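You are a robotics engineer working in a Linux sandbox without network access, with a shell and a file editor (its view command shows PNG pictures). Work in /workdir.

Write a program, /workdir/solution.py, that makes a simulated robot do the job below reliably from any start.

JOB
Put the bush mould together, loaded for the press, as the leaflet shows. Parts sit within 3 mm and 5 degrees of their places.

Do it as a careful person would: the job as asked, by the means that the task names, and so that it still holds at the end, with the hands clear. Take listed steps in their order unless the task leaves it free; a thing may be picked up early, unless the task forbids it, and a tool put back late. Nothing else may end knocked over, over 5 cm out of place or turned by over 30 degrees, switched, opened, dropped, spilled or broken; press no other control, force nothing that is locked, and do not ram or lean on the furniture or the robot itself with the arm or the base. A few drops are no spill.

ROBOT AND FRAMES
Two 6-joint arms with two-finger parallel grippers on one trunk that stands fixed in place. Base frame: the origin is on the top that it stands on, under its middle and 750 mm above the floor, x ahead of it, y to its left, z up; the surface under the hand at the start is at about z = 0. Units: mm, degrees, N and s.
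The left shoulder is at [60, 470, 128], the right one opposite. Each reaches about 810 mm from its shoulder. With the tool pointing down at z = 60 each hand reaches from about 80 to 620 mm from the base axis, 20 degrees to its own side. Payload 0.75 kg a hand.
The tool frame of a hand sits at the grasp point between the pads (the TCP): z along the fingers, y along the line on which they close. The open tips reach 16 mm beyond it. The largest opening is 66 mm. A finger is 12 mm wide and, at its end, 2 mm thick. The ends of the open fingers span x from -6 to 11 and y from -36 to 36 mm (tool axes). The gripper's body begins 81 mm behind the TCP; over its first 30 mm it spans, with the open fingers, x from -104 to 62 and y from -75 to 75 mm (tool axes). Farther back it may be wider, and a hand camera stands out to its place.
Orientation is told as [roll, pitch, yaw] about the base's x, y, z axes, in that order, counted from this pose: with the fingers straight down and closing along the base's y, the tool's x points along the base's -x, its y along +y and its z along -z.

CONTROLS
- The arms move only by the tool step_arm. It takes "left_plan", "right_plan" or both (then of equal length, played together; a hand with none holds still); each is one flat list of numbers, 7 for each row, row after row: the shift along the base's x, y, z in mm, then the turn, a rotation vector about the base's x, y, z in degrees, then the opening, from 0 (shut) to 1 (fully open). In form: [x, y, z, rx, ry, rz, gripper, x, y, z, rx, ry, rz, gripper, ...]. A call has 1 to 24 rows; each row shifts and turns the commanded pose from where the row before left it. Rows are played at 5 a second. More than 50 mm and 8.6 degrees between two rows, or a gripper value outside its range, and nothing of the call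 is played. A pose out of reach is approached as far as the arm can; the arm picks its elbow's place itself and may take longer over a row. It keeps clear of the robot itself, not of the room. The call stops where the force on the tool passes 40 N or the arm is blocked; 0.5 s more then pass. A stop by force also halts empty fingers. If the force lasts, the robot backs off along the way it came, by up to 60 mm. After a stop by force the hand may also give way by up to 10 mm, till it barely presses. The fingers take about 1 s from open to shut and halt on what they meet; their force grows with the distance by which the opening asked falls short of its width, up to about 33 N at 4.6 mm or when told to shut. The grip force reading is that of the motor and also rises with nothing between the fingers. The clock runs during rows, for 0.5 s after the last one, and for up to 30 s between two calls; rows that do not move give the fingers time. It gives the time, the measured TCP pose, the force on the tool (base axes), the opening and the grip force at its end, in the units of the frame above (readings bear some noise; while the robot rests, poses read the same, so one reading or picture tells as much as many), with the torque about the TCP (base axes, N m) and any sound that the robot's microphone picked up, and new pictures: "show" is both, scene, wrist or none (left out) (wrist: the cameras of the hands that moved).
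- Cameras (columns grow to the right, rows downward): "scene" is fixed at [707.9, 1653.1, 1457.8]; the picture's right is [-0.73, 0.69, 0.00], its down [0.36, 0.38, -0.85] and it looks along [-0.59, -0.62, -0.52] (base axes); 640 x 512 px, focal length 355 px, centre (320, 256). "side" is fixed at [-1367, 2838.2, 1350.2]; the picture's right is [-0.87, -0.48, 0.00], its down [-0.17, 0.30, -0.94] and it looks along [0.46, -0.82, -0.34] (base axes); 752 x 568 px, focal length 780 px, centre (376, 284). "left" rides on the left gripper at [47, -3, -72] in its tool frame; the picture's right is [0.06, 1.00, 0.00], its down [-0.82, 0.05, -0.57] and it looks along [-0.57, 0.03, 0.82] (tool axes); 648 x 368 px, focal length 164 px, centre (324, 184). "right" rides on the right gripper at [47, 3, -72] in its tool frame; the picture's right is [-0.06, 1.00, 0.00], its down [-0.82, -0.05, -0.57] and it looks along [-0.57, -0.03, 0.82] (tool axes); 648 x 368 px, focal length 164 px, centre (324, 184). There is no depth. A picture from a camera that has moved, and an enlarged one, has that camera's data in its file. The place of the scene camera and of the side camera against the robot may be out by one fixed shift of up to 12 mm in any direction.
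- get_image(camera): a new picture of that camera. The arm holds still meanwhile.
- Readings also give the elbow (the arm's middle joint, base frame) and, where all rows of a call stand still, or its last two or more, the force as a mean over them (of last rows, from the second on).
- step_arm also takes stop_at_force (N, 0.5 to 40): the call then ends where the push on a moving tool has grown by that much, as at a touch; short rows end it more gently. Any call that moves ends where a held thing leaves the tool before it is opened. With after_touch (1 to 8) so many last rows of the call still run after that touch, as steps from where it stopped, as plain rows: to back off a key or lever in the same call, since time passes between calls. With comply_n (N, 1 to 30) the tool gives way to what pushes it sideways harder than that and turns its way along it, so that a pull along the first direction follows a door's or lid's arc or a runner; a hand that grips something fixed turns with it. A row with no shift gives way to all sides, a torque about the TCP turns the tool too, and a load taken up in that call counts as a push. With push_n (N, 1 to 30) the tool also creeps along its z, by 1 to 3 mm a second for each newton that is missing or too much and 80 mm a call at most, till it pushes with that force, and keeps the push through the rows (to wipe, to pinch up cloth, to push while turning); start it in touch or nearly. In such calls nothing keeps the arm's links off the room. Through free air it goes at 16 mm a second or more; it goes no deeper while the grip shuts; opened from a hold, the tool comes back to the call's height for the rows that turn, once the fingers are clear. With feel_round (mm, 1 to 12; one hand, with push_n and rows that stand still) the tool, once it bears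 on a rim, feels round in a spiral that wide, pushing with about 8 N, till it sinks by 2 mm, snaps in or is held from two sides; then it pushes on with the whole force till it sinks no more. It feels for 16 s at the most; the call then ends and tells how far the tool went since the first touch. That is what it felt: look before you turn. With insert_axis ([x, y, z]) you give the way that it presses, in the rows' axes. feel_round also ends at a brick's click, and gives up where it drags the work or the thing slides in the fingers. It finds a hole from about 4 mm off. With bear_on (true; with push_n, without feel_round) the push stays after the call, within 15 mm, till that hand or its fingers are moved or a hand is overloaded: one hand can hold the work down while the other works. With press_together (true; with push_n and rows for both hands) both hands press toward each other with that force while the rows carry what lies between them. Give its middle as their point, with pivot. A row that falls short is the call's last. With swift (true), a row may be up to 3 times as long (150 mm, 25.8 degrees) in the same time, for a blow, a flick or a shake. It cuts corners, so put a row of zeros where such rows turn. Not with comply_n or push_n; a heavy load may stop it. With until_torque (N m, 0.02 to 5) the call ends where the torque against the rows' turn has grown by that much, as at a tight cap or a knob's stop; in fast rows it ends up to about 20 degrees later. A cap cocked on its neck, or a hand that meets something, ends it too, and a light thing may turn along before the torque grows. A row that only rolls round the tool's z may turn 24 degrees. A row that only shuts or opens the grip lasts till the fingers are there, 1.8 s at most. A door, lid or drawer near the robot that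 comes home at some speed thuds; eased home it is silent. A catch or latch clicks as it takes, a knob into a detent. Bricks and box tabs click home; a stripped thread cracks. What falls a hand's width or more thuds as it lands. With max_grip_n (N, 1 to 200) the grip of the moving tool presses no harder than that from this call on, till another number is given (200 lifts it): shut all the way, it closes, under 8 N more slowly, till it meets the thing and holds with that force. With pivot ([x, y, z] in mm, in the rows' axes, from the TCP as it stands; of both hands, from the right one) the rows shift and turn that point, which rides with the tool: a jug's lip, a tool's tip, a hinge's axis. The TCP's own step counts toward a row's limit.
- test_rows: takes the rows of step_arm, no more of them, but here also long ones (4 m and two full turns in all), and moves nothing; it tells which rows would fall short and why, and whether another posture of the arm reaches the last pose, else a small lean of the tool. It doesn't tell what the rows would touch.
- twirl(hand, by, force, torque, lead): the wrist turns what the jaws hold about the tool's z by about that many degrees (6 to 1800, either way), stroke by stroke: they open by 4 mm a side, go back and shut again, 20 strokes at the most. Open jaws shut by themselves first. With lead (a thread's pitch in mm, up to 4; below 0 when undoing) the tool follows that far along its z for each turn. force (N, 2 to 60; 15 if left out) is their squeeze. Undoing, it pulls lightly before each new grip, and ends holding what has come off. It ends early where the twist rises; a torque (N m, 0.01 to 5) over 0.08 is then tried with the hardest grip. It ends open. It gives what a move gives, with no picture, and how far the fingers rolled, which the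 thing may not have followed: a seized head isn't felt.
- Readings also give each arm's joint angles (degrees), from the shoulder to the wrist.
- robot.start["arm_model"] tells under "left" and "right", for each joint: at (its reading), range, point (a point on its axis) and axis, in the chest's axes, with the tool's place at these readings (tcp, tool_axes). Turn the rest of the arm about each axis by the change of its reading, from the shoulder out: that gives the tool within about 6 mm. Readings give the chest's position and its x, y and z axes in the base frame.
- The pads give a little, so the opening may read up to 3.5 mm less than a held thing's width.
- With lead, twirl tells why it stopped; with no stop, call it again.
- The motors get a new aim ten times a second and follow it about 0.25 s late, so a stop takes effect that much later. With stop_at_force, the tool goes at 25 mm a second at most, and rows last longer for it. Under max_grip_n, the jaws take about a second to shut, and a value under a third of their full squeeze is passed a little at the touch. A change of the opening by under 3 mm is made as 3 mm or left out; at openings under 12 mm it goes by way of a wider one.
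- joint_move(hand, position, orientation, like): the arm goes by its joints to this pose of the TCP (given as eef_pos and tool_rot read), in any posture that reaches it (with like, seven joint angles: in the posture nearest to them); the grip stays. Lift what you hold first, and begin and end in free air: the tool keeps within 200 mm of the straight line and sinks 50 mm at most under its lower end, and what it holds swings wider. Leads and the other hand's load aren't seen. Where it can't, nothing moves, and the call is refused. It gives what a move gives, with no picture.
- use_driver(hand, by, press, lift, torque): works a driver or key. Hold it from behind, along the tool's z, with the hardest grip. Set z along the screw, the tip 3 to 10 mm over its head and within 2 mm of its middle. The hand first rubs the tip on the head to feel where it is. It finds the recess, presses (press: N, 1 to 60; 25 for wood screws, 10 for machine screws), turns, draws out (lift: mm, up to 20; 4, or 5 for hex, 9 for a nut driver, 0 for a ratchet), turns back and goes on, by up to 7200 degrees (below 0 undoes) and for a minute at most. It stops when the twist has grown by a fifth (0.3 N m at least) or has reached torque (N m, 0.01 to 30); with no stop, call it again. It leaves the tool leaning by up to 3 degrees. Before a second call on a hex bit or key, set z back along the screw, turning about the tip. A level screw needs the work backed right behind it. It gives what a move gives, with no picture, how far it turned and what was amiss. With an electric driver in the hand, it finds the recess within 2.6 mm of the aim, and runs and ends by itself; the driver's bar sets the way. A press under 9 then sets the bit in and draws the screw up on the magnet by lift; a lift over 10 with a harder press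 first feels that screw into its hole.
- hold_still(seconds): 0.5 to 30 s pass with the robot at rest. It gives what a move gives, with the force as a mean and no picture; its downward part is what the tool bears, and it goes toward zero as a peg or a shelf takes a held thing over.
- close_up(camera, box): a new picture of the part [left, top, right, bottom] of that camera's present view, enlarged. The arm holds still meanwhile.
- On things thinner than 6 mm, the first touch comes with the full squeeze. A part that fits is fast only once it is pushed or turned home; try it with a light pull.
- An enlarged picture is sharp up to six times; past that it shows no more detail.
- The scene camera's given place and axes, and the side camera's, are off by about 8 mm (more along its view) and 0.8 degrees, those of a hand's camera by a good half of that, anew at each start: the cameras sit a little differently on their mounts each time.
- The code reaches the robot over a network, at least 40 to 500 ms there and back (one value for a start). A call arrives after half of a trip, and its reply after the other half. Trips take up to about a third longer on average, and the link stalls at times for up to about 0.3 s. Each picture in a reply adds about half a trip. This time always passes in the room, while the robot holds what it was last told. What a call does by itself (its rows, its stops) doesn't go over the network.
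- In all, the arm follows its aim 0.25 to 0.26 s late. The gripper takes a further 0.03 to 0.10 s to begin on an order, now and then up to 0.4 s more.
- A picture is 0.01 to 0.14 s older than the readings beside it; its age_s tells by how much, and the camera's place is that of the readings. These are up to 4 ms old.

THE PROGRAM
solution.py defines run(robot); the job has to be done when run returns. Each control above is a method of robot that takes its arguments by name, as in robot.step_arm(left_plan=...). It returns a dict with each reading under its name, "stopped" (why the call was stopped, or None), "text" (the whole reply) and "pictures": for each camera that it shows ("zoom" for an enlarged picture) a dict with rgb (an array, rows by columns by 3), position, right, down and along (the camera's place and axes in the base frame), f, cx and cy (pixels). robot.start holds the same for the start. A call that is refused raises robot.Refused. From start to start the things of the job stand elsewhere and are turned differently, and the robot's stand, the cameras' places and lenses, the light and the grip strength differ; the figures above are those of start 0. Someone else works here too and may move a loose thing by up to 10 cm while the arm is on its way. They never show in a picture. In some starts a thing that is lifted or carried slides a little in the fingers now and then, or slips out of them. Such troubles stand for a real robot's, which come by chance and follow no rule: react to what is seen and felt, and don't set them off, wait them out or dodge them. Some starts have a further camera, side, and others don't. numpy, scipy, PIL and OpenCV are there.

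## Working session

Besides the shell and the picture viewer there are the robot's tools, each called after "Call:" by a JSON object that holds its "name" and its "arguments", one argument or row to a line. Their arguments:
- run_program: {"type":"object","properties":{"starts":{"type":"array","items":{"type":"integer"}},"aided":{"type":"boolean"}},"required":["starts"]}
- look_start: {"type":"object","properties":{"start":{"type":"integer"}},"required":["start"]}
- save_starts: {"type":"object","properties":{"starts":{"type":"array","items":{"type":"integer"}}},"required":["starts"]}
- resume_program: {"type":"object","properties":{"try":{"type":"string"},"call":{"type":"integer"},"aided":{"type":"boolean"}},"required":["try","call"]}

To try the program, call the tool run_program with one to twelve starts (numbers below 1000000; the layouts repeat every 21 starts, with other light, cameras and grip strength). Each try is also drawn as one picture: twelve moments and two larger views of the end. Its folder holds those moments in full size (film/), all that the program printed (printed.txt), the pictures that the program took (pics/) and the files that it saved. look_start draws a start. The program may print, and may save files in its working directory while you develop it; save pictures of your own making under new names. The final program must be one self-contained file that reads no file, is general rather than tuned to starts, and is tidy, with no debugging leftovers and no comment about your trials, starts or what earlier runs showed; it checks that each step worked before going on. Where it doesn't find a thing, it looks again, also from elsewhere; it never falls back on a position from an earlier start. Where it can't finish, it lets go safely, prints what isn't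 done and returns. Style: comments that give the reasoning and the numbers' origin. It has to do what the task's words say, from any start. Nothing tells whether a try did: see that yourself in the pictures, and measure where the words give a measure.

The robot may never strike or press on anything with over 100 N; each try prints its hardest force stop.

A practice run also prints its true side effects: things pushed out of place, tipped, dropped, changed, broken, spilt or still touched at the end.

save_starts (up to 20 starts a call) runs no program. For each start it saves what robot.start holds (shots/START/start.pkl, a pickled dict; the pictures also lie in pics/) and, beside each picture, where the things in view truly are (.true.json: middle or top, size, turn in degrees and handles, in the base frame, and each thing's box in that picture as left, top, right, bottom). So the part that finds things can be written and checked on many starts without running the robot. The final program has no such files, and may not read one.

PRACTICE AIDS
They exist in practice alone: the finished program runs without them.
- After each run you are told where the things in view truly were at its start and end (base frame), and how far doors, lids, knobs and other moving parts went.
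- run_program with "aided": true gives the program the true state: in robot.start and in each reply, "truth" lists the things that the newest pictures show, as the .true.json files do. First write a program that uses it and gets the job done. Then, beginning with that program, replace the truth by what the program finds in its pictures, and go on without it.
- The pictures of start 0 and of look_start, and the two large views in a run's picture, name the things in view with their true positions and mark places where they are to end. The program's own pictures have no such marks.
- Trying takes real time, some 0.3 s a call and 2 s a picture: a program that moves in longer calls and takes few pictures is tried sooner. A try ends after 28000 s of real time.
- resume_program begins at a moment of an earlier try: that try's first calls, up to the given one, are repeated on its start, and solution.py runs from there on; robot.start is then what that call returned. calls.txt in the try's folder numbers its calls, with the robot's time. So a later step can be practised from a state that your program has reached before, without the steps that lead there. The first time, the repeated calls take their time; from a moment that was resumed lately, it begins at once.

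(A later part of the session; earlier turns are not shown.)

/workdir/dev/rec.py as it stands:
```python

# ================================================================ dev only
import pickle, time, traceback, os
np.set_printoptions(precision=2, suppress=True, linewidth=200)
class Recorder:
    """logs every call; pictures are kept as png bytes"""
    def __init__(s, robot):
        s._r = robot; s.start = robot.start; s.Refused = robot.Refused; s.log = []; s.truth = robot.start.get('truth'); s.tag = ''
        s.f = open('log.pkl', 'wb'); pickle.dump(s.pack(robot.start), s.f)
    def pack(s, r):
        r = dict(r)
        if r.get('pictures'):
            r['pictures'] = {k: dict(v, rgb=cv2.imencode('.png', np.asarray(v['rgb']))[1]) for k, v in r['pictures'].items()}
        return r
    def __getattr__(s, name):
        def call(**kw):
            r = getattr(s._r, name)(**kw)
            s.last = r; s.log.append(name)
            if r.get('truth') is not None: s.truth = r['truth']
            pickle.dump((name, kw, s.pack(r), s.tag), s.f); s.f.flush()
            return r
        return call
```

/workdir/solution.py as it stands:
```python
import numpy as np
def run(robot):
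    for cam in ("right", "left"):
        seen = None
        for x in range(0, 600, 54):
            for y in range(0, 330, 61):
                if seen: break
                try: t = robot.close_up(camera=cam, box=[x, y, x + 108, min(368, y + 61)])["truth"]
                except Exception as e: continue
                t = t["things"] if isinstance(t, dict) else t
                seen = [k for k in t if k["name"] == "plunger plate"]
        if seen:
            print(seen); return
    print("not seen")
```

```bash
cd /workdir && ./build.sh && cmp solution.py dev/final_050.py && echo same; wc -l solution.py src/*; ls runs | tail -30; cat resume.sh build.sh
```

```text
1925 solution.py
same
  1925 solution.py
    16 src/00_head.py
   308 src/10_geom.py
    84 src/15_parts.py
   209 src/20_vision.py
   331 src/30_arm.py
    84 src/35_room.py
   266 src/40_bench.py
   613 src/50_job.py
    14 src/90_run.py
  3850 total
044_start125
045_start116
046_start116
047_start116
048_start116
049_start125
050_start211
050_start212
050_start213
050_start214
050_start215
050_start216
050_start217
050_start218
050_start219
050_start220
050_start221
050_start230
051_start222
051_start223
051_start224
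051_start225
051_start226
051_start227
051_start228
051_start229
051_start231
051_start3004
051_start50012
051_start700016
#!/bin/bash
# resume.sh RUN:CALL ... : dev build that goes on from whichever saved state fits robot.start (else runs from the start)
cd /workdir
(cat src/[0-9]*.py dev/rec.py dev/trace.py $EXTRA; echo "_run = run"; echo "STATES = ["
for x in "$@"; do echo "'$(base64 -w0 runs/${x%%:*}/states/$(printf %04d ${x##*:}).pkl)',"; done; echo "]"; cat dev/tail_resume.py) > solution.py
python3 -m py_compile solution.py && rm -rf __pycache__ && wc -l solution.py
#!/bin/bash
# build.sh            -> final solution ; build.sh TAIL -> dev build
cd /workdir
if [ -z "$1" ]; then cat src/[0-9]*.py > solution.py; else cat src/[0-9]*.py dev/rec.py dev/trace.py dev/tail_$1.py > solution.py; fi
python3 -m py_compile solution.py && rm -rf __pycache__ && wc -l solution.py
```

```bash
cd /workdir && cat src/50_job.py
```

```text
# ---------------------------------------------------------------- the job

class Place:
    """Where a part goes, in the base's frame. From `entry` mm above it something guides it."""

    def __init__(self, kind, T, entry):
        self.kind, self.T, self.entry = kind, T, entry
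        self.yaws = np.arange(24) * 15 * DEG if kind.is_round else (0, np.pi)
        self.fetched = False    # whether a part has been picked up for it
        self.body = None        # the part that was let go here


def leaflet_places():
    """The leaflet's steps 2 to 9. Each begins on the right, where fewer parts can easily be brought."""
    top = BASE.height / 2
    guide_tops, core_tops = (top - HOLE_DEPTH + pin.height for pin in (GUIDE_PIN, CORE_PIN))
    cavity_top = top + CAVITY_PLATE.height
    pot_top = cavity_top + POT_PLATE.height
    charge_top = pot_top - POT_DEPTH + CHARGE.height
    # The plunger plate's holes begin 12 mm above the plunger's face.
    steps = [(GUIDE_PIN, GUIDE_X, top - HOLE_DEPTH, top), (CORE_PIN, CORE_X, top - HOLE_DEPTH, top),
             (TUBE, CORE_X, top, core_tops), (CAVITY_PLATE, [0], top, guide_tops),
             (SHELL, CORE_X, top, cavity_top), (POT_PLATE, [0], cavity_top, guide_tops),
             (CHARGE, CHARGE_X, pot_top - POT_DEPTH, pot_top), (PLUNGER_PLATE, [0], charge_top, guide_tops - 12)]
    return [Place(kind, flat(x, 0, foot + kind.height / 2), mouth - foot) for kind, xs, foot, mouth in steps for x in xs]


def is_plate(kind):
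    return kind.length > 100


def top_plate(bodies):
    return [body for body in bodies if is_plate(body.kind)][-1]


def span(held):
    """How wide a held part is between the fingers."""
    return held.kind.length if abs(held.T[1, 0]) > 0.7 else held.kind.width


def room_to_open(held):
    """An opening that leaves 5 mm on either side of a part."""
    return min(MAX_OPENING, span(held) + 10)


def upended(T, up):
    """A round part's pose with that end called its top which points along `up`."""
    return T if T[:3, 2] @ up > 0 else T @ pose(np.diag([1.0, -1, -1]))


def grasp(body, yaw, lean):
    """The tool pose that takes a body by its top, and the body's pose in that tool frame."""
    kind, T = body.kind, body.T
    corner = 6 * abs(np.sin(lean))      # a leaning fingertip's corner is that much below its middle
    if tilt_of(T) < 45 * DEG:
        T = upended(T, UP)
        R, depth = T[:3, :3] @ attitude(yaw, lean), kind.bite / 2 - corner
    else:
        R, depth = attitude(np.arctan2(T[1, 2], T[0, 2]) + yaw, lean), min(5, kind.width / 2 - 2 - corner)
        T = upended(T, -R[:, 2] * (1, 1, 0))
    tip = apply(T, (kind.height - kind.bite) / 2 * UP) + R[:, 2] * depth / np.cos(lean)
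    tool = pose(R, tip - R @ TIP)
    return tool, Body(kind, inverse(tool) @ T)


class Option:
    """A way to do something, and how easy it is for the arm (see Job.ease)."""

    def __init__(self, ease=-np.inf, **what):
        self.ease = ease
        self.__dict__.update(what)

    def __bool__(self):
        return bool(self.ease > -np.inf)


def easiest(options):
    return max(options, key=lambda option: option.ease, default=Option())


HOVER = 16.0        # a held part's height over its entry while the camera looks
EASY_ENOUGH = 20.0  # of 21.3: no need to look for a better way


class Job(Bench):
    def __init__(self, robot):
        super().__init__(robot)
        self.to_do = leaflet_places()
        self.tried = []     # grasps for the present place: one that has failed is second choice

    # -- planning

    def ease(self, arm, tool, opening, rise, bodies, held=None):
        """Points for working at a pose and `rise` mm above it: up to 12 for clearance, 4.5 for
        slack in the joints and 4.8 for a bent elbow, which places the tool more precisely."""
        q = arm.solve(tool)
        high = None if q is None else arm.solve(shifted(tool, rise * UP), q)
        if high is None:
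            return -np.inf
        hand = hand_solids(tool, opening, held)
        bottom = lowest(hand)
        # What is lower than the fingertips can't be met on the way down.
        obstacles = Obstacles([solid for solid in solids_of(bodies) if highest([solid]) > bottom - 0.5])
        clear = min(obstacles.clearance(hand), lowest(hand[2:]))
        if clear < 2.5:
            return -np.inf
        return (min(clear, 12) + 0.3 * min(arm.slack(q), arm.slack(high), 15)
                + 0.12 * min(min(q[2], high[2]) / DEG - 20, 40) - (0.02 * abs(q[3]) + 0.004 * abs(q[5])) / DEG)

    def plan_seat(self, arm, held, place):
        """How to turn a held part for its place."""
        if span(held) > held.kind.width + 1:    # by its ends a charge is only taken out of a tight spot
            return Option()
        target = self.base @ place.T
        rim = highest(solids_of([top_plate(self.built())]))
        # What the part goes over ends up between the fingers with it.
        bodies = [body for body in self.bodies() if is_plate(body.kind) or norm((body.T - target)[:2, 3]) > 5]
        options = []
        for yaw in place.yaws:
            seat = place.T @ flat(0, 0, 0, yaw)
            tool = self.base @ seat @ inverse(held.T)
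            # It is let go that much above its place, so that the fingertips stay above the rim.
            height = max(0.0, rim + 0.8 - lowest(finger_solids(tool, room_to_open(held))))
            if height < place.entry - 2 or held.kind is CHARGE:
                rise = place.entry + HOVER + 8 - height
                ease = self.ease(arm, shifted(tool, height * UP), room_to_open(held), rise, bodies)
                options.append(Option(ease, seat=seat, height=height))
        return easiest(options)

    def plan_spot(self, arm, held, spot):
        """How to stand a held part on a free spot, or else to lay it there with room to turn it up."""
        kind, bodies, options = held.kind, self.bodies(), []
        x, _, z = FINGERS_DOWN @ held.T[:3, 2]
        lying = pose(attitude(0, wrap(np.arctan2(-z, x), np.pi)) @ held.T[:3, :3], kind.width / 2 * UP)
        obstacles = Obstacles(solids_of(bodies))
        for rest, yaw in itertools.product([kind.rest] + [lying] * kind.is_round, np.arange(12) * 30 * DEG):
            body = Body(kind, flat(*spot, 0, yaw) @ rest)
            if obstacles.clearance(solids_of([body])) > 20:
                tools = [body.T @ inverse(held.T)] + [grasp(body, 0, 45 * DEG)[0]] * (rest is lying)
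                ease = min(self.ease(arm, tool, room_to_open(held), 50, bodies) for tool in tools)
                options.append(Option(ease - 3 * (rest is lying), T=body.T))
        return easiest(options)

    def free_spots(self, kind):
        """Places with room round them, those first that are within easy reach of both arms."""
        obstacles = Obstacles(solids_of(self.bodies()))
        disc = post((0, 1, kind.width / 2 + 10), (0, 60, kind.width / 2 + 25))
        spots = [(x, y) for x in range(130, 440, 25) for y in range(-400, 301, 25)
                 if obstacles.clearance([(disc, flat(x, y))]) > 15]
        return sorted(spots, key=lambda spot: abs(spot[1]) + 0.5 * abs(spot[0] - 170))

    def plan_pick(self, body, onward):
        """The arm and grasp for a body; `onward(arm, held)` plans what follows with it."""
        kind, options = body.kind, []
        others = [other for other in self.bodies() if other is not body]
        upright = tilt_of(body.T) < 45 * DEG
        yaws = np.arange(0, 360, 15 if upright and kind.is_round else 90 if kind is CHARGE else 180) * DEG
        # A lying part has to turn by a right angle: half of it before the grasp, half after.
        for lean in (0, 10, 20, -12, 30, -24, -34, 40, -44, 50) if upright else (45, -45, 40, -40, 50, 25, -25, 0):
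            for arm in self.arms:
                picks = []
                for yaw in yaws:
                    tool, held = grasp(body, yaw, lean * DEG)
                    ease = self.ease(arm, tool, room_to_open(held), kind.bite + 45, others)
                    ease -= 5 * sum(norm(gap(tool, T) / np.r_[[25 * DEG] * 3, 10, 10, 10]) < 1 for T in self.tried)
                    picks.append(Option(ease, arm=arm, body=body, yaw=yaw, lean=lean * DEG, held=held))
                for pick in [easiest(picks)] if upright and kind.is_round else picks:
                    if pick:
                        pick.then = onward(arm, pick.held)
                        pick.ease = (pick.ease + pick.then.ease - 0.1 * abs(lean)) / 2
                        options.append(pick)
            if easiest(options).ease > EASY_ENOUGH - 0.1 * abs(lean) - 1:
                break
        return easiest(options)

    def plan(self, place):
        """The part to fetch for a place: straight there, or else by way of a free spot."""
        def seat(arm, held):
            return self.plan_seat(arm, held, place)

        parts = [body for body in self.loose if body.kind is place.kind]
        if not parts:
            raise Surprise("no %s is in sight" % place.kind.name)
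        # One that has missed its place would be in the way of the next.
        parts = [body for body in parts if (np.abs(apply(inverse(self.base), body.T[:3, 3])[:2])
                                            < (BASE.length / 2, BASE.width / 2)).all()] or parts
        direct = easiest(self.plan_pick(body, seat) for body in parts)
        if direct.ease > 12:
            return direct
        for spot in self.free_spots(place.kind)[:12:2]:
            relay = easiest(self.plan_pick(body, lambda arm, held: self.plan_spot(arm, held, spot)) for body in parts)
            if relay.ease > direct.ease and self.plan_pick(Body(place.kind, relay.then.T), seat).ease > max(direct.ease, 12):
                return relay
        if not direct:
            raise Surprise("neither arm can bring the %s to its place" % place.kind.name)
        return direct

    # -- picking

    def look_at(self, arm, body):
        """Measure a loose part from close by. It may have been moved since the survey."""
        kind, others = body.kind, [other for other in self.bodies() if other is not body]
        view = arm.picture(apply(body.T, body.shape.corners()), 18)
        spread = np.r_[0.7 * DEG, 0.7 * DEG, 10 * DEG, 10, 10, 2.5]
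        starts = [shifted(body.T, (x, y, 0)) for x, y in ((0, 0), (4, 0), (-4, 0), (0, 4), (0, -4))]
        match = best(fit(body.shape, T, [view], spread, 2.5, 0.3, others, body.T) for T in starts)
        # From straight above a part may glare white; then only a very good fit counts.
        if match.merit() < (FOUND if has_colour(kind, match.T, [view], others) else 0.68):
            self.misses.append(body)
            raise Surprise("the %s isn't where it was" % kind.name)
        body.T = match.T

    def pick(self, plan):
        arm, body, kind = plan.arm, plan.body, plan.body.kind
        self.tried.append(grasp(body, plan.yaw, plan.lean)[0])
        arm.grip = room_to_open(plan.held)
        self.travel(arm, shifted(self.tried[-1], (kind.bite + 25) * UP))
        self.look_at(arm, body)
        tool = grasp(body, plan.yaw, plan.lean)[0]
        over = highest(solids_of([body])) + 3 - lowest(finger_solids(tool, 0))
        arm.approach(shifted(tool, over * UP), [TIP], 1.5)
        arm.slide(shifted(tool, 2.5 * UP), free=False)
        for limit in (14, 9, 8, 8):     # the joints' friction alone may leave the first move 10 mm short
            miss = apply(arm.tool(), TIP) - apply(tool, TIP)
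            if norm(miss) > limit:
                raise Surprise("the fingers met something on their way down to the %s" % kind.name)
            if abs(miss @ tool[:3, 1]) < 0.8 and norm(miss[:2]) < 1.5 and miss[2] < 1.2:
                break
            arm.step(tool, [TIP])
        arm.set_grip(0, rest=2, max_grip_n=15 if kind is CHARGE else 200)
        self.loose.remove(body)
        # The pads centre the part between them.
        T = inverse(arm.tool()) @ (upended(body.T, -tool[:3, 2]) if kind.is_round else body.T)
        arm.held = Body(kind, shifted(T, -apply(T, (kind.height - kind.bite) / 2 * UP) * (0, 1, 0)))
        self.check_hold(arm)

    def check_hold(self, arm):
        """The opening reads up to 3.5 mm less than a held thing's width."""
        held = arm.held
        if not -5.5 < arm.opening - span(held) < 2:
            arm.held, arm.grip = None, min(MAX_OPENING, max(arm.opening + 6, room_to_open(held)))
            raise Surprise("the fingers stand %.1f mm apart, so they don't hold the %s" % (arm.opening, held.kind.name))

    def look_in_hand(self, arm, view):
        """Measure how the held part sits. The pads leave it free to slide and turn along them.

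        Unless it has slipped, it is within a degree and a millimetre of where it was taken. Steel
        over steel shows faintly, so a pose far from there has to fit clearly better.
        """
        held, axes = arm.held, np.kron(np.eye(2), view.tool[:3, :3])
        T = view.tool @ held.T
        firm, loose = (axes @ np.diag(np.r_[np.array(turns) * DEG, shifts] ** 2) @ axes.T for turns, shifts in
                       (((0.7, 0.7, 0.7), (1, 0.5, 1.5)), ((1.5, 8, 1.5), (5, 0.8, 5))))
        match = fit(held.kind.gripped, T, [view], firm, 1, 0.2)
        starts = [T] if match.merit() > 0.68 else [
            nudge(T, np.r_[angle * DEG * view.tool[:3, 1], 0, 0, -drop])
            for drop in (0, 3, 6, 9, 13) for angle in (0, 7, -7, 15, -15)]
        slipped = best(fit(held.kind.gripped, start, [view], loose, 2.5, 0.2) for start in starts)
        if slipped.merit() > match.merit() + 0.05:
            match = slipped
        if match.merit() < 0.35:
            raise Trouble("the %s doesn't show between the fingers as it should" % held.kind.name)
        held.T = inverse(view.tool) @ match.T

    # -- placing

    def look_at_mould(self, view, members, part):
        """The base's pose as a picture of the mould's `members` has it; `part` goes on them."""
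        mould, spread = Assembly(members), np.r_[0.3 * DEG, 0.3 * DEG, 2 * DEG, 5, 5, 1.5]
        match = best(fit(mould, self.base, [view], spread, reach, 0.4, [part]) for reach in (1.5, 4))
        if match.merit() < 0.45:
            raise Surprise("the mould isn't where it was")
        base = match.T
        if norm((base - self.base)[:2, 3]) > 4:
            self.base = level(base)
        if is_plate(part.kind):
            return base
        # The plate that takes a small part has a play of its own on the guide pins.
        plate = top_plate(members)
        others = [part] + [Body(body.kind, base @ body.T) for body in members if body is not plate]
        spread = np.r_[[0.3 * DEG] * 3, 0.8, 0.8, 0.5]
        base = fit(plate.shape, base @ plate.T, [view], spread, 1.2, 0.2, others).T @ inverse(plate.T)
        if part.kind is CHARGE:
            # For the pot plate that is up to 2 mm lengthwise; a charge has room to make up half of it.
            along = base[:3, 0]
            return shifted(base, np.clip((self.base - base)[:3, 3] @ along / 2, -1.2, 1.2) * along)
< truncated lines 288-335 >
... range(14):
            height = arm.tool()[2, 3] - mouth[2, 3]
            if height < -3.5 or push > 12:
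                break
            if height > -1.5 and arm.off_line(mouth, leading) > within + 0.3:
                arm.step(shifted(mouth, min(height + 0.3, 2) * UP), leading, free=False)
            else:
                arm.step(shifted(mouth, (min(height, 0) - 2.5) * UP), leading, False, push)
                push += 4 * (arm.tool()[2, 3] - mouth[2, 3] > min(height, 0) - 1)
        return height < -3.5

    def lower(self, arm, goal, is_well=lambda: True):
        """Straight down to `goal`, while all is well; tells whether the tool got there, give or take 3 mm.

        The line lies halfway between where the part was seen to go and where it has been led.
        The soft joints push with about 1.5 N for each mm that the command lies beyond what the
        part meets, so 10 mm at a time stays gentle.
        """
        goal, push = shifted(goal, (arm.tool() - goal)[:3, 3] * (0.5, 0.5, 0)), 0
        height = arm.tool()[2, 3] - goal[2, 3]
        while push <= 8 and height > 1.5 and is_well():
            arm.slide(shifted(goal, max(0, height - 10) * UP), 11, False, push)
            before, height = height, arm.tool()[2, 3] - goal[2, 3]
            push = 0 if height < before - 1.5 else push + 4
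        return height < 3

    def thread(self, arm, place, seat):
        """Lower a plate along the guide pins to `seat`; tells whether it got there.

        Where one hole catches, the plate turns between the pads, and from 3.3 degrees on (1.4 mm
        of play in 24) it wedges. So it is seen before each step, and at 2 degrees its lower end
        is raised again.
        """
        def ends():
            self.check_hold(arm)
            self.look_in_hand(arm, arm.picture())
            return apply(arm.tool() @ arm.held.T, [(x, 0, 0) for x in GUIDE_X])[:, 2] - seat[2, 3]

        for _ in range(4):
            if self.lower(arm, seat @ inverse(arm.held.T), lambda: np.ptp(ends()) < 2 * DEG * np.ptp(GUIDE_X)):
                return True
            height = ends().max()
            arm.slide(shifted(seat @ inverse(arm.held.T), height * UP), 4, False)
            # It may have caught on a pin's very top, or have left the hand at too steep a lean.
            if height > place.entry - 3 or not self.plan_seat(arm, arm.held, place):
                break
        return False

    def let_go(self, arm, in_pot=False):
        """A charge hangs free over the pot, whose walls leave the fingers 1 mm a side to open."""
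        held, arm.held = arm.held, None
        if not in_pot:
            arm.relax()
        arm.set_grip(span(held) + 2.2 if in_pot else room_to_open(held), rest=2)
        arm.slide(shifted(arm.tool(), (held.kind.bite + 14) * UP), free=False)

    def insert(self, arm, place):
        """Put the held part in its place."""
        kind = place.kind
        for _ in range(5):
            plan, base = self.aim(arm, place)
            seated = base @ plan.seat @ inverse(arm.held.T)
            mouth, release = (shifted(seated, height * UP) for height in (place.entry, plan.height))
            if is_plate(kind):
                arm.slide(shifted(mouth, (HOVER + 6) * UP), 16)
            ends = GUIDE_X if is_plate(kind) else (0,) if kind.is_round else (15, -15)
            leading = apply(arm.held.T, [(x, 0, -kind.height / 2) for x in ends])
            if kind is CHARGE:
                # The pot leaves it 4 mm of play and the fingers no room: it falls the last 11 mm.
                arm.approach(shifted(release, 2.5 * UP), leading, 0.95)
                is_in = -2 < (arm.tool() - release)[2, 3] < 4.5 and arm.off_line(release, leading) < 1.3
            elif is_plate(kind):
                is_in = self.enter(arm, mouth, leading, 0.9) and self.thread(arm, place, release @ arm.held.T)
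            else:
                is_in = self.enter(arm, mouth, leading, 0.6) and self.lower(arm, release)
            self.check_hold(arm)
            if is_in:
                self.put(place, plan.seat)
                return self.let_go(arm, kind is CHARGE)
            print("The %s came to rest %.0f mm above its place; aiming again." % (kind.name, (arm.tool() - seated)[2, 3]))
            arm.relax()
            arm.slide(shifted(arm.tool(), ((mouth - arm.tool())[2, 3] + HOVER + 6) * UP), 6, False)
        raise Surprise("the %s doesn't go in" % kind.name)

    def viewpoints(self, point, slant):
        """Poses from which a hand's camera looks down on a point, `slant` off the vertical and
        from 200 mm; the easiest first, and the arm that is there."""
        # Only so far ahead of the tool's axis is there neither the picture's rim nor a finger.
        options, ahead = [], np.clip(slant, 8 * DEG, 20 * DEG)
        for arm, yaw in itertools.product(self.arms, yaw_of(self.base) + np.array([90, -90, 55, -55, 125, -125]) * DEG):
            R = attitude(yaw, slant - ahead)
            tool = pose(R, point - R @ (arm.mount[:3, 3] + 200 * np.array([-np.sin(ahead), 0, np.cos(ahead)])))
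            ease = self.ease(arm, tool, MAX_OPENING, 30, self.bodies()) + 10 * (arm is self.active)
            options.append(Option(ease, arm=arm, tool=tool))
        if not any(options):
            raise Surprise("neither camera gets a view of the mould")
        return sorted(filter(None, options), key=lambda option: -option.ease)

    def measure(self, arm, place):
        """How the part that was put in last sits, in the base's frame.

        The edges of a part that is home lie close to those of its seat and can draw a fit away,
        so a raised pose has to fit clearly better: all the more in the pot, whose walls are dark.
        """
        kind, seat, members = place.kind, place.body.T, self.mould[:-1]
        half = np.array([max(50, kind.length / 2), 35, kind.height / 2])
        points = apply(self.base @ place.T, cuboid(*zip(-half, half)).corners)
        view = arm.picture(np.vstack([points, apply(self.base, BASE.shape.corners())]) if is_plate(kind) else points, 6)
        base = self.look_at_mould(view, members, Body(kind, self.base @ seat))
        if is_plate(kind):
            # Pins and plates can lean together, so only the base itself tells where the place is.
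            base = fit(BASE.shape, base, [view], np.r_[[0.3 * DEG] * 3, 2, 2, 0.5], 2, 0.25, self.built(base)[1:]).T
        others, play = self.built(base)[:-1], 2.5 if kind is CHARGE else 1.5 if is_plate(kind) else 0.6
        spread = np.r_[0.4 * DEG, 0.4 * DEG, play * DEG, play, play, 0.5]
        home = fit(kind.shape, base @ seat, [view], spread, 1.5, 0.25, others)
        spread = np.r_[4 * DEG, 4 * DEG, 2 * play * DEG, 2 * play, 2 * play, 8]
        raised = best(fit(kind.shape, shifted(base @ seat, height * UP), [view], spread, 2.0, 0.25, others)
                      for height in np.arange(2, place.entry + 3, 4.0))
        match = raised if raised.merit() > home.merit() + (0.17 if kind is CHARGE else 0.05) else home
        match.T = inverse(base) @ match.T
        return match

    def measure_charges(self):
        """Where each charge in the pot lies, and the shift that would take it to its place.

        From one side the pot's dark walls can pass for a charge's edge, so it is seen from two.
        """
        members = [body for body in self.mould if body.kind is not CHARGE]
        base, views = self.base, []
        seats = [base @ body.T for body in self.mould if body.kind is CHARGE]
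        pot = apply(base @ top_plate(members).T, cuboid((-65, 65), (-28, 28), (0, 10)).corners)
        for slant in (8, -8):
            option = self.viewpoints(pot.mean(0), slant * DEG)[0]
            self.travel(option.arm, option.tool)
            views.append(option.arm.picture(pot, 6))
            views[-1].align(self.look_at_mould(views[-1], members, Body(CHARGE, seats[-1])), base)
        others = [Body(body.kind, base @ body.T) for body in members]
        spread = np.r_[0.4 * DEG, 0.4 * DEG, 4 * DEG, 2.5, 2.5, 0.5]
        # The pot leaves a charge 5 mm of play lengthwise and 4 mm across.
        starts = [flat(x, y) for x in (-5, -2.5, 0, 2.5, 5) for y in (-3, 0, 3)]
        found = [best(fit(CHARGE.shape, seat @ start, views, spread, 1.5, 0.25, others) for start in starts).T
                 for seat in seats]
        if any(abs(wrap(yaw_of(T) - yaw_of(seat))) > 5 * DEG for T, seat in zip(found, seats)):
            print("A rubber charge lies more than 5 degrees askew in the pot.")
        return [(T, (seat - T)[:3, 3] * (1, 1, 0)) for T, seat in zip(found, seats)]

    def drag(self, T, shift):
        """Shift a charge that lies at T in the pot, with the shut fingertips pressed on its top."""
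        top, options = apply(T, CHARGE.height / 2 * UP), []
        for arm, yaw in itertools.product(self.arms, yaw_of(T) + np.arange(4) * 90 * DEG):
            tool = pose(attitude(yaw, 0), top - attitude(yaw, 0) @ TIP)
            options.append(Option(self.ease(arm, shifted(tool, 2 * UP), 0, 50, self.bodies()), arm=arm, tool=tool))
        if not any(options):
            return
        arm, tool = easiest(options).arm, easiest(options).tool
        arm.grip = 0
        self.travel(arm, shifted(tool, 30 * UP))
        arm.approach(shifted(tool, 4 * UP), [TIP], 1.5)
        arm.step(shifted(tool, -2 * UP), [TIP], False, 2)
        arm.haul(shift, 2.5)
        arm.slide(shifted(arm.tool(), 25 * UP), free=False)

    def centre_charges(self):
        """Letting go of one charge can shift the other, so each time all are measured. They are
        brought to within 2 of the 3 mm allowed, since the plunger plate may still shift the pot."""
        for drags_left in reversed(range(12)):
            T, shift = max(self.measure_charges(), key=lambda found: norm(found[1]))
            if norm(shift) < 2:
                return
            if drags_left:
                self.drag(T, shift)
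        print("A rubber charge still lies %.1f mm off its place." % norm(shift))

    def put(self, place, T):
        place.body = Body(place.kind, T)
        self.mould.append(place.body)

    def verify(self, place):
        """A part has to sit within 3 mm and 5 degrees; else, seen so thrice, it counts as loose again."""
        kind = place.kind
        # At 45 degrees heights show as well as shifts; but then the pot's walls mirror a charge.
        for option in self.viewpoints((self.base @ place.T)[:3, 3], (8 if kind is CHARGE else 45) * DEG)[:3]:
            self.travel(option.arm, option.tool)
            match = self.measure(option.arm, place)
            off = gap(match.T, place.body.T)
            if match.merit() < 0.35:
                continue
            if kind is CHARGE and abs(off[5]) < 2:      # on the pot's floor no fingers get round it again
                return self.centre_charges()
            # A small part is measured against the plate it sits in, which leaves less for its own share.
            if norm(off[3:]) < (3 if is_plate(kind) else 2.5) and norm(off[:2] if kind.is_round else off[:3]) < 4 * DEG:
                return
        self.mould.remove(place.body)
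        place.body = None
        if match.merit() < 0.35:
            raise Surprise("the %s doesn't show in its place" % kind.name)
        self.loose.append(Body(kind, self.base @ match.T))
        raise Trouble("the %s sits %.1f mm and %.1f degrees off its place" % (kind.name, norm(off[3:]), norm(off[:3]) / DEG))

    def stand(self, arm, plan):
        """Stand the held part on the top, as `plan_spot` planned it."""
        kind = arm.held.kind
        self.travel(arm, shifted(plan.T @ inverse(arm.held.T), 30 * UP))
        self.check_hold(arm)
        self.look_in_hand(arm, arm.picture(apply(arm.tool() @ arm.held.T, kind.shape.corners()), 15))
        tool = plan.T @ inverse(arm.held.T)
        arm.approach(shifted(tool, 3 * UP), [TIP], 3)
        arm.step(shifted(tool, -1.5 * UP), [TIP], free=False)
        self.loose.append(Body(kind, shifted(plan.T, (arm.tool() - tool)[:3, 3] * (1, 1, 0))))
        self.let_go(arm)

    def empty_hand(self, arm):
        """Stand what a hand holds on a free spot, or else lay it down there as it hangs."""
        self.check_hold(arm)
        spots = sorted(self.free_spots(arm.held.kind), key=lambda spot: norm(spot - arm.tool()[:2, 3]))
        for spot in spots[:30:3]:
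            plan = self.plan_spot(arm, arm.held, spot)
            if plan.ease > 12:
                return self.stand(arm, plan)
        for spot in spots:
            tool = pose(arm.tool()[:3, :3], (*spot, 0))
            tool = shifted(tool, -lowest(hand_solids(tool, arm.opening, arm.held)) * UP)
            if self.ease(arm, tool, room_to_open(arm.held), 50, self.bodies()) > 0:
                self.travel(arm, shifted(tool, 30 * UP))
                self.lower(arm, tool)
                self.forget()
                return self.let_go(arm)
        raise Trouble("there is no spot to put down the %s" % arm.held.kind.name)

    # -- the whole

    def bring(self, place):
        for _ in range(3):
            plan = self.plan(place)
            self.pick(plan)
            place.fetched = True
            if hasattr(plan.then, "seat"):
                return self.insert(plan.arm, place)
            self.stand(plan.arm, plan.then)
        raise Trouble("the %s doesn't get any nearer to its place" % place.kind.name)

    def fill(self, place):
        """One try at a place, from wherever the last one ended."""
        for arm in self.arms:
            if arm.held:
                self.empty_hand(arm)
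        if not (self.stock_known and (place.body or any(body.kind is place.kind for body in self.loose))):
            self.take_stock([later for later in self.to_do if not later.body])
            # Whether a part that has dropped into its place sits well, `verify` will tell.
            for body in self.loose[:]:
                if body.kind is place.kind and not place.body and norm((body.T - self.base @ place.T)[:3, 3]) < 8:
                    self.loose.remove(body)
                    self.misses.append(body)
                    self.put(place, place.T)
        if not place.body:
            self.bring(place)
        self.verify(place)

    def assemble(self):
        self.calibrate()
        while self.to_do:
            self.persist(self.fill, 14, self.to_do[0])
            self.to_do, self.tried = self.to_do[1:], []

    def persist(self, action, tries, *arguments):
        for left in reversed(range(tries)):
            try:
                return action(*arguments)
            except (Trouble, self.robot.Refused) as trouble:
                if not left:
                    raise Trouble(trouble)
                print("Trying again: %s." % trouble)
                if isinstance(trouble, Surprise):
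                    self.forget()

    def withdraw(self, arm):
        if arm.held:
            self.empty_hand(arm)
        self.park(arm)
```

```bash
cd /workdir && cat src/40_bench.py src/15_parts.py
```

```text
# ---------------------------------------------------------------- the bench

BENCH = np.array([(-140, -560), (660, 475)])     # what the hands reach, short of the next job's things
LEAFLETS = np.array([(300, -400), (750, 850)])   # where a leaflet's foot could be in their way
ROUGH = np.r_[[4 * DEG] * 3, 20, 20, 15]         # how far off an uncalibrated camera may be
LYING_FLAT = np.r_[0.3 * DEG, 0.3 * DEG, 1, 30, 30, 1.0]
FOUND = 0.5     # merit from which a match counts; other things reach about 0.4, a part 0.6 to 0.9
PACE = 32       # mm a row between places: brisk, yet the lagging joints cut corners by little


def level(base):
    return flat(*base[:2, 3], BASE.height / 2, yaw_of(base))


def has_colour(kind, T, views, others):
    """Black parts have a quarter of the top's brightness, brass has half its share of blue."""
    if not kind.colour:
        return True
    tints = np.vstack([view.tints(kind.shape, T, others) for view in views])
    if not len(tints):
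        return False
    if kind.colour == "black":
        return np.percentile(tints.mean(1), 25) < 0.42
    return np.percentile(tints[:, 2] / (tints[:, 0] + 0.01), 25) < 0.7


def has_hollows(kind, T, views, others):
    """The three plates have one outline; the cavities or the pot between the guide holes tell them
    apart. Half of these edges or more show on the right plate, a third at most on another."""
    if kind not in (CAVITY_PLATE, POT_PLATE):
        return True
    hollows, edges = solid_shape(*kind.shape.solids), kind.shape.sharp
    hollows.sharp = edges[(np.abs(edges[:, 0, :2]) < (70, 25)).all(1)]
    return fit(hollows, T, views, LYING_FLAT / 100, 0.7, 0.7, others).score > 0.4


class Bench:
    """Both arms and what is known to stand where."""

    def __init__(self, robot):
        self.robot = robot
        self.arms = [Arm(robot, "left"), Arm(robot, "right")]
        self.own = [Body(MAST, np.eye(4))] + [Body(ARM_FOOT, flat(*arm.shoulder[:2])) for arm in self.arms]
        self.base = None
        self.mould = [Body(BASE, np.eye(4))]    # the base and the parts in it, in the base's frame
        self.scenery, self.loose = [], []
        self.misses = []        # matches that have been followed up: one that comes up again is likely false
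        self.floor = 100.0      # a hand in transit keeps ROOMY above this: at first the guide pins
        self.stock_known = False
        self.surveys, self.enough = 0, FOUND
        self.active = None

    def built(self, base=None):
        return [Body(body.kind, (self.base if base is None else base) @ body.T) for body in self.mould]

    def bodies(self):
        return self.own + self.scenery + self.loose + ([] if self.base is None else self.built())

    def forget(self):
        """Until the bench has been seen again, there may even be a plate on top of the guide pins."""
        self.floor, self.stock_known = 120.0, False

    # -- getting about

    def travel(self, arm, T):
        """Straight up out of tight places, across, and straight down to T; the other arm makes way."""
        if self.active not in (None, arm):
            self.park(self.active)
        self.active = arm
        obstacles = Obstacles(solids_of(self.bodies()))

        def room(q):
            moving = hand_solids(arm.tool(q), max(arm.opening, arm.grip), arm.held)
            return min(obstacles.clearance(moving), lowest(moving) - self.floor)

        out, down = climb(arm, arm.q, room), climb(arm, arm.reach(T), room)[::-1]
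        if not arm.aim_known:
            arm.follow(arm.timed(out, 10))
            arm.reset_aim()
            out = [arm.q]
        legs = [(out, 12), ([out[-1]] + way(arm, out[-1], down[0], room), PACE), (down, 12)]
        arm.follow(np.vstack([arm.timed(leg[1:], pace, leg[0]) for leg, pace in legs if len(leg) > 1]), rest=2)
        if norm(gap(arm.tool(), T)[3:]) > 25:       # friction alone leaves it up to 18 mm off
            raise Surprise("something holds the %s hand back" % arm.name)

    def park(self, arm):
        self.travel(arm, pose(attitude(0, 0), (230, arm.side * 380, 220)))
        self.active = None

    # -- calibration

    def sight_base(self, arm, view):
        """Find the base in a whole picture, then measure it in an enlarged one."""
        starts = candidates(BASE.shape, BASE.rest, np.pi, [view], *BENCH, 4)
        rough = best(fit(BASE.shape, T, [view], ROUGH, 6) for T in starts)
        if rough.merit() < 0.55:
            return None
        view = arm.picture(apply(rough.T, BASE.shape.corners()))
        match = best(fit(BASE.shape, rough.T, [view], ROUGH, reach) for reach in (1.5, 3, 6))
        return (view, match) if match.merit() > 0.65 else None

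    def sight_fingertips(self, arm):
        shape = fingertips_shape(arm.opening)
        view = arm.picture(apply(arm.tool(), shape.sharp[:, 0]), 10)
        starts = [view.tool @ pose(p=shift) for shift in itertools.product((-4, 0, 4), (-4, 0, 4), (-4, 4))]
        match = best(fit(shape, T, [view], np.r_[[0.5 * DEG] * 3, 5, 5, 5], 3, 0.2, None, view.tool) for T in starts)
        return [sighting(view, match)] if match.score > 0.72 else []

    def calibrate(self):
        """Each hand's camera looks at the mould base from seven sides, and at its own fingers."""
        sightings, fingertips = [], []

        def add(view, match):
            match.T = facing(match.T, self.base)
            sightings.append(sighting(view, match))
            self.base = calibrate(self.arms, sightings, fingertips, self.base)

        for arm in self.arms:
            arm.reset_aim()
            self.park(arm)
        for arm in self.arms:
            for x in (260, 140, 380):
                self.travel(arm, pose(attitude(0, 0), (x, arm.side * 60, 220)))
                found = self.sight_base(arm, arm.picture())
                if found:
                    break
            else:
                raise Trouble("the %s hand's camera doesn't find the mould base" % arm.name)
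            if self.base is None:
                self.base = level(facing(found[1].T, flat(0, 0, 0, -np.pi / 2)))
            fingertips += self.sight_fingertips(arm)
            add(*found)
            outward = np.arctan2(*(self.base[:3, 3] - arm.shoulder)[1::-1])
            for yaw, lean, distance, beyond in ((70, 0, 230, -70), (0, 12, 210, -30), (-80, 0, 230, -70),
                                                (-35, 30, 230, 0), (35, 35, 290, 0), (0, 20, 270, -70)):
                R = attitude(outward + yaw * DEG, lean * DEG)
                target = self.base[:3, 3] + beyond * np.array([np.cos(outward), np.sin(outward), 0])
                T = pose(R, target - R @ (arm.mount[:3, 3] + distance * np.array([-0.1, 0, 1])))
                if arm.solve(T) is None:
                    continue
                self.travel(arm, T)
                view, near = arm.picture(apply(self.base, BASE.shape.corners()), 20), self.base[:2, 3]
                starts = candidates(BASE.shape, BASE.rest, np.pi, [view], near - 30, near + 30, 2) + [self.base]
                match = best(fit(BASE.shape, T, [view], ROUGH, reach) for T in starts for reach in (2, 5))
                if match.merit() > FOUND:
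                    add(view, match)
            fingertips += self.sight_fingertips(arm)
        self.base = calibrate(self.arms, sightings, fingertips, self.base)

    # -- what stands where

    def survey(self):
        """Each camera sees its side of the bench strip by strip, from other places each time.

        The fingers are in the picture's lower half, so the upper one is taken, enlarged twice.
        """
        ahead, aside, inward = ((0, 200, 0), (-25, 130, 25), (20, 290, -20))[self.surveys % 3]
        self.surveys += 1
        views, half = [], np.array([WIDTH, HEIGHT]) / 4
        obstacles = Obstacles(solids_of(self.bodies()))
        for arm in sorted(self.arms, key=lambda arm: arm is not self.active):
            arm.grip = MAX_OPENING
            for x, lean in ((390, 25), (370, 0), (230, 0), (130, -8), (125, -30)):
                T = pose(attitude(-arm.side * inward * DEG, lean * DEG), (x + ahead, arm.side * aside, 200))
                if arm.solve(T) is not None and obstacles.clearance(hand_solids(T, MAX_OPENING)) > ROOMY:
                    self.travel(arm, T)
                    views += [arm.enlarged(half * (i, 1) + (shift, 0), half) for i, shift in ((1, 12), (3, -12))]
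        return views

    def recognise(self, kind, starts, views, count, reach=2.5, sunk=False, enough=None):
        """Up to `count` things of a kind that the views show near the poses `starts`. They can't
        be where another thing is, unless they are `sunk` in the mould or the pin block."""
        known = self.bodies()
        taken, found = self.loose if sunk else known, []
        matches = [fit(kind.shape, T, views, LYING_FLAT, reach, 0.7, known)
                   for T in starts if not overlaps(Body(kind, T), taken)]
        for match, miss in itertools.product(matches, self.misses):
            match.score -= 0.1 * (miss.kind is kind and norm((match.T - miss.T)[:3, 3]) < 8)
        for match in sorted(matches, key=Match.merit, reverse=True):
            body = Body(kind, match.T)
            if (len(found) < count and match.merit() > (enough or self.enough) and not overlaps(body, taken + found)
                    and has_colour(kind, match.T, views, known) and has_hollows(kind, match.T, views, known)):
                found.append(body)
        return found

    def search(self, kind, rest, views, count, area=BENCH):
        """Things of a kind that lie as `rest`. A small outline fits in many places, so many are tried."""
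        yaws = 0 if kind.is_round and tilt_of(rest) < 1 else np.pi
        starts = candidates(kind.shape, rest, yaws, views, *area, 8 if kind.length > 100 else 70)
        found = self.recognise(kind, starts, views, count)
        if tilt_of(rest) > 1:
            # Seen from one side only, a standing pin looks like one that lies with an end at its foot.
            upright = shifted(kind.rest, (rest[2, 3] - kind.width / 2) * UP)
            ends = [flat(*apply(body.T, along * kind.height * UP)[:2]) @ upright
                    for body in found for along in np.linspace(-0.6, 0.6, 13)]
            standing = self.recognise(kind, ends, views, count)
            found = standing + [body for body in found if not overlaps(body, standing)]
        return found[:count]

    def dropped_in(self, place, views):
        """A part that left the hand over its place may have dropped right in, or part of the way.

        Down there few of its edges show, and a charge's are lost against the pot's walls; but there
        are few poses to try, so a weak match of the right colour is worth a close look.
        """
        seat, heights = self.base @ place.T, [] if place.kind is CHARGE else np.arange(5, place.entry, 5)
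        return (self.recognise(place.kind, [seat @ flat(x, 0) for x in (0, 6, -6)], views, 1, sunk=True, enough=0.37)
                or self.recognise(place.kind, [shifted(seat, z * UP) for z in heights], views, 1, sunk=True))

    def identify(self, views, places):
        """Find the mould, the scenery and the parts for `places`; returns those that are missing."""
        mould, wanted = Assembly(self.mould), [place.kind for place in places]
        match = fit(mould, self.base, views, LYING_FLAT, 3, 0.7)
        if match.merit() < FOUND:
            starts = candidates(BASE.shape, BASE.rest, np.pi, views, *BENCH, 8)
            match = best([match] + [fit(mould, facing(T, self.base), views, LYING_FLAT, 3, 0.7) for T in starts])
        self.base = level(match.T)
        # Not every survey shows all the scenery (least of all the next job's leaflet), yet it is still there.
        blocks, leaflets = ([body for body in self.scenery if body.kind is kind] for kind in (BLOCK, LEAFLET))
        self.scenery, self.loose = [], []
        blocks = self.search(BLOCK, BLOCK.rest, views, 1) or blocks
        self.scenery += blocks
        # Only a leaflet's foot line lies level, and that tells little of where it ends.
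        feet = candidates(LEAFLET.shape, flat(0, 0, 0, -30 * DEG), 60 * DEG, views, *LEAFLETS, 16)
        starts = [T @ flat(x, y) for T in feet for x in (0, 7, 14) for y in (-16, 0, 16)]
        found = self.recognise(LEAFLET, starts, views, 2, 4)
        self.scenery += (found + [body for body in leaflets if not overlaps(body, found)])[:2]

        def missing(kind):
            return wanted.count(kind) - sum(body.kind is kind for body in self.loose)

        if places and places[0].fetched:
            self.loose += self.dropped_in(places[0], views)
        # Large things come first, as their edges mimic small ones.
        kinds = sorted(dict.fromkeys(wanted), key=lambda kind: -kind.length)
        for kind in kinds:
            if kind is GUIDE_PIN:
                starts = [block.T @ place for block in blocks for place in BLOCK_PLACES]
                self.loose += self.recognise(kind, starts, views, missing(kind), sunk=True)
            else:
                self.loose += self.search(kind, kind.rest, views, missing(kind))
        # What has slipped from a hand may lie on its side, or on top of something.
        supports = [(0.0, BENCH)]
        for body in self.built() + blocks + self.loose:
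            if body.kind.length > 100:
                corners = apply(body.T, body.shape.corners())
                supports.append((corners[:, 2].max(), (corners[:, :2].min(0), corners[:, :2].max(0))))
        for (height, area), kind in itertools.product(supports, kinds):
            lying = [pose(turn([0, np.pi / 2, 0]), kind.width / 2 * UP)] if kind.is_round else []
            for rest in lying + [kind.rest]:
                if missing(kind):
                    self.loose += self.search(kind, shifted(rest, height * UP), views, missing(kind), area)
        return [kind for kind in kinds if missing(kind)]

    def take_stock(self, places):
        """While a part is missing, look from elsewhere and take ever weaker matches: a close look
        comes before any grasp."""
        views = []
        for self.enough in (FOUND, FOUND - 0.03, FOUND - 0.07):
            views += self.survey()
            if not self.identify(views, places):
                break
        # From now on it is enough to keep above the small parts (41 mm), wherever someone moves them.
        self.floor, self.stock_known = 32.0, True

# ---------------------------------------------------------------- the kit
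# Sizes are those of the kit's parts, measured in enlarged pictures to about 0.2 mm.

class Kind:
    """A sort of thing. Its frame is at its middle, z up as it sits in the mould.

    `bite` is how far down from its top the fingertips take it; `weight` is in N; `gripped` is
    the shape of a soft thing between the fingers.
    """

    def __init__(self, name, shape, bite=0.0, weight=0.0, colour=None, is_round=False, gripped=None):
        self.name, self.shape, self.bite, self.weight = name, shape, bite, weight
        self.colour, self.is_round, self.gripped = colour, is_round, gripped or shape
        self.length, self.width, self.height = np.ptp(shape.corners(), axis=0)
        self.rest = flat(0, 0, -shape.corners()[:, 2].min())


class Body:
    def __init__(self, kind, T):
        self.kind, self.shape, self.T = kind, kind.shape, T


GUIDE_X, CORE_X, CHARGE_X = (86, -86), (47, 0, -47), (28.5, -28.5)
HOLE_DEPTH, POT_DEPTH, POT = 16.5, 16.0, (119.5, 37.2)


def holes(xs, diameter):
    return [(x, diameter) for x in xs]


def pot_plate_shape():
    shape, (x, y) = plate_shape(204, 56, -10, 10, holes(GUIDE_X, 17.4)), np.array(POT) / 2
    rim = np.array([(x, y, 10), (x, -y, 10), (-x, -y, 10), (-x, y, 10)])
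    for i in range(4):
        shape.line(rim[i - 1], rim[i], UP, UP)
    shape.solids = [cuboid((-102, 102), (-28, 28), (-10, 10 - POT_DEPTH))]
    for side in (1, -1):
        shape.solids += [cuboid((side * x, side * 102), (-28, 28), (-10, 10)),
                         cuboid((-x, x), (side * y, side * 28), (-10, 10))]
    return shape


def plunger_plate_shape():
    shape = plate_shape(204, 56, 1, 11, holes(GUIDE_X, 17.4))
    shape.solids.append(cuboid((-59, 59), (-18, 18), (-11, 1)))
    return shape


def leaflet_shape():
    """An A3 sheet with a printed frame, leaning back on a prop; x points away from the reader."""
    shape, rise, front = Shape(4.0), unit(np.array([135.0, 0, 265])), (-0.89, 0, 0.45)
    for margin in (0, 8.5):
        ends = [margin * rise + (0, side * (210 - margin), 0) for side in (1, -1)]
        shape.line(*ends, front, front)
        for end in ends:
            shape.line(end, end + 250 * rise, front, front)
    shape.solids.append(Solid([(x, y, z) for x, z in ((-3, 0), (132, 265), (193, 0)) for y in (-213, 213)]))
    return shape


def solid_shape(*solids):
    shape = Shape(0)
    shape.solids = list(solids)
    return shape


BASE = Kind("mould base", plate_shape(220, 90, -12, 12, holes(GUIDE_X, 16.9) + holes(CORE_X, 12.9)))
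GUIDE_PIN = Kind("guide pin", Turned(16, 87, 2.5), 20, 1.3, is_round=True)
CORE_PIN = Kind("core pin", Turned(12, 40.5, 1.5), 16, is_round=True)
TUBE = Kind("inner tube", Turned(19, 24, 0.65, 12.6), 14, colour="brass", is_round=True)
SHELL = Kind("outer shell", Turned(36, 24, 0.85, 30.3), 9, colour="black", is_round=True)
CAVITY_PLATE = Kind("cavity plate", plate_shape(204, 56, -12, 12, holes(GUIDE_X, 17.4) + holes(CORE_X, 37.4)), 18, 4.9)
POT_PLATE = Kind("pot plate", pot_plate_shape(), 16, 4.4)
PLUNGER_PLATE = Kind("plunger plate", plunger_plate_shape(), 14, 4.4)
CHARGE = Kind("rubber charge", slab_shape((52, 29, 12), 2), 6.5, colour="black", gripped=slab_shape((52, 28.35, 12), 2))
LEAFLET = Kind("leaflet", leaflet_shape())
BLOCK = Kind("pin block", plate_shape(250, 48, -10, 10, []))
BLOCK_PLACES = [flat(x, 0, -4 + GUIDE_PIN.height / 2) for x in (104, -104)]
MAST = Kind("mast", solid_shape(post((0, 0, 49), (0, 52, 49)), post((0, 50, 43), (0, 118, 34)),
                                post((0, 100, 24), (-150, 620, 24))))
# With the margin that the robot's own guard keeps round it, as test_rows tells it.
ARM_FOOT = Kind("arm's foot", solid_shape(post((0, 0, 112), (0, 110, 112), (0, 145, 100), (0, 185, 76), (0, 205, 40))))
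```

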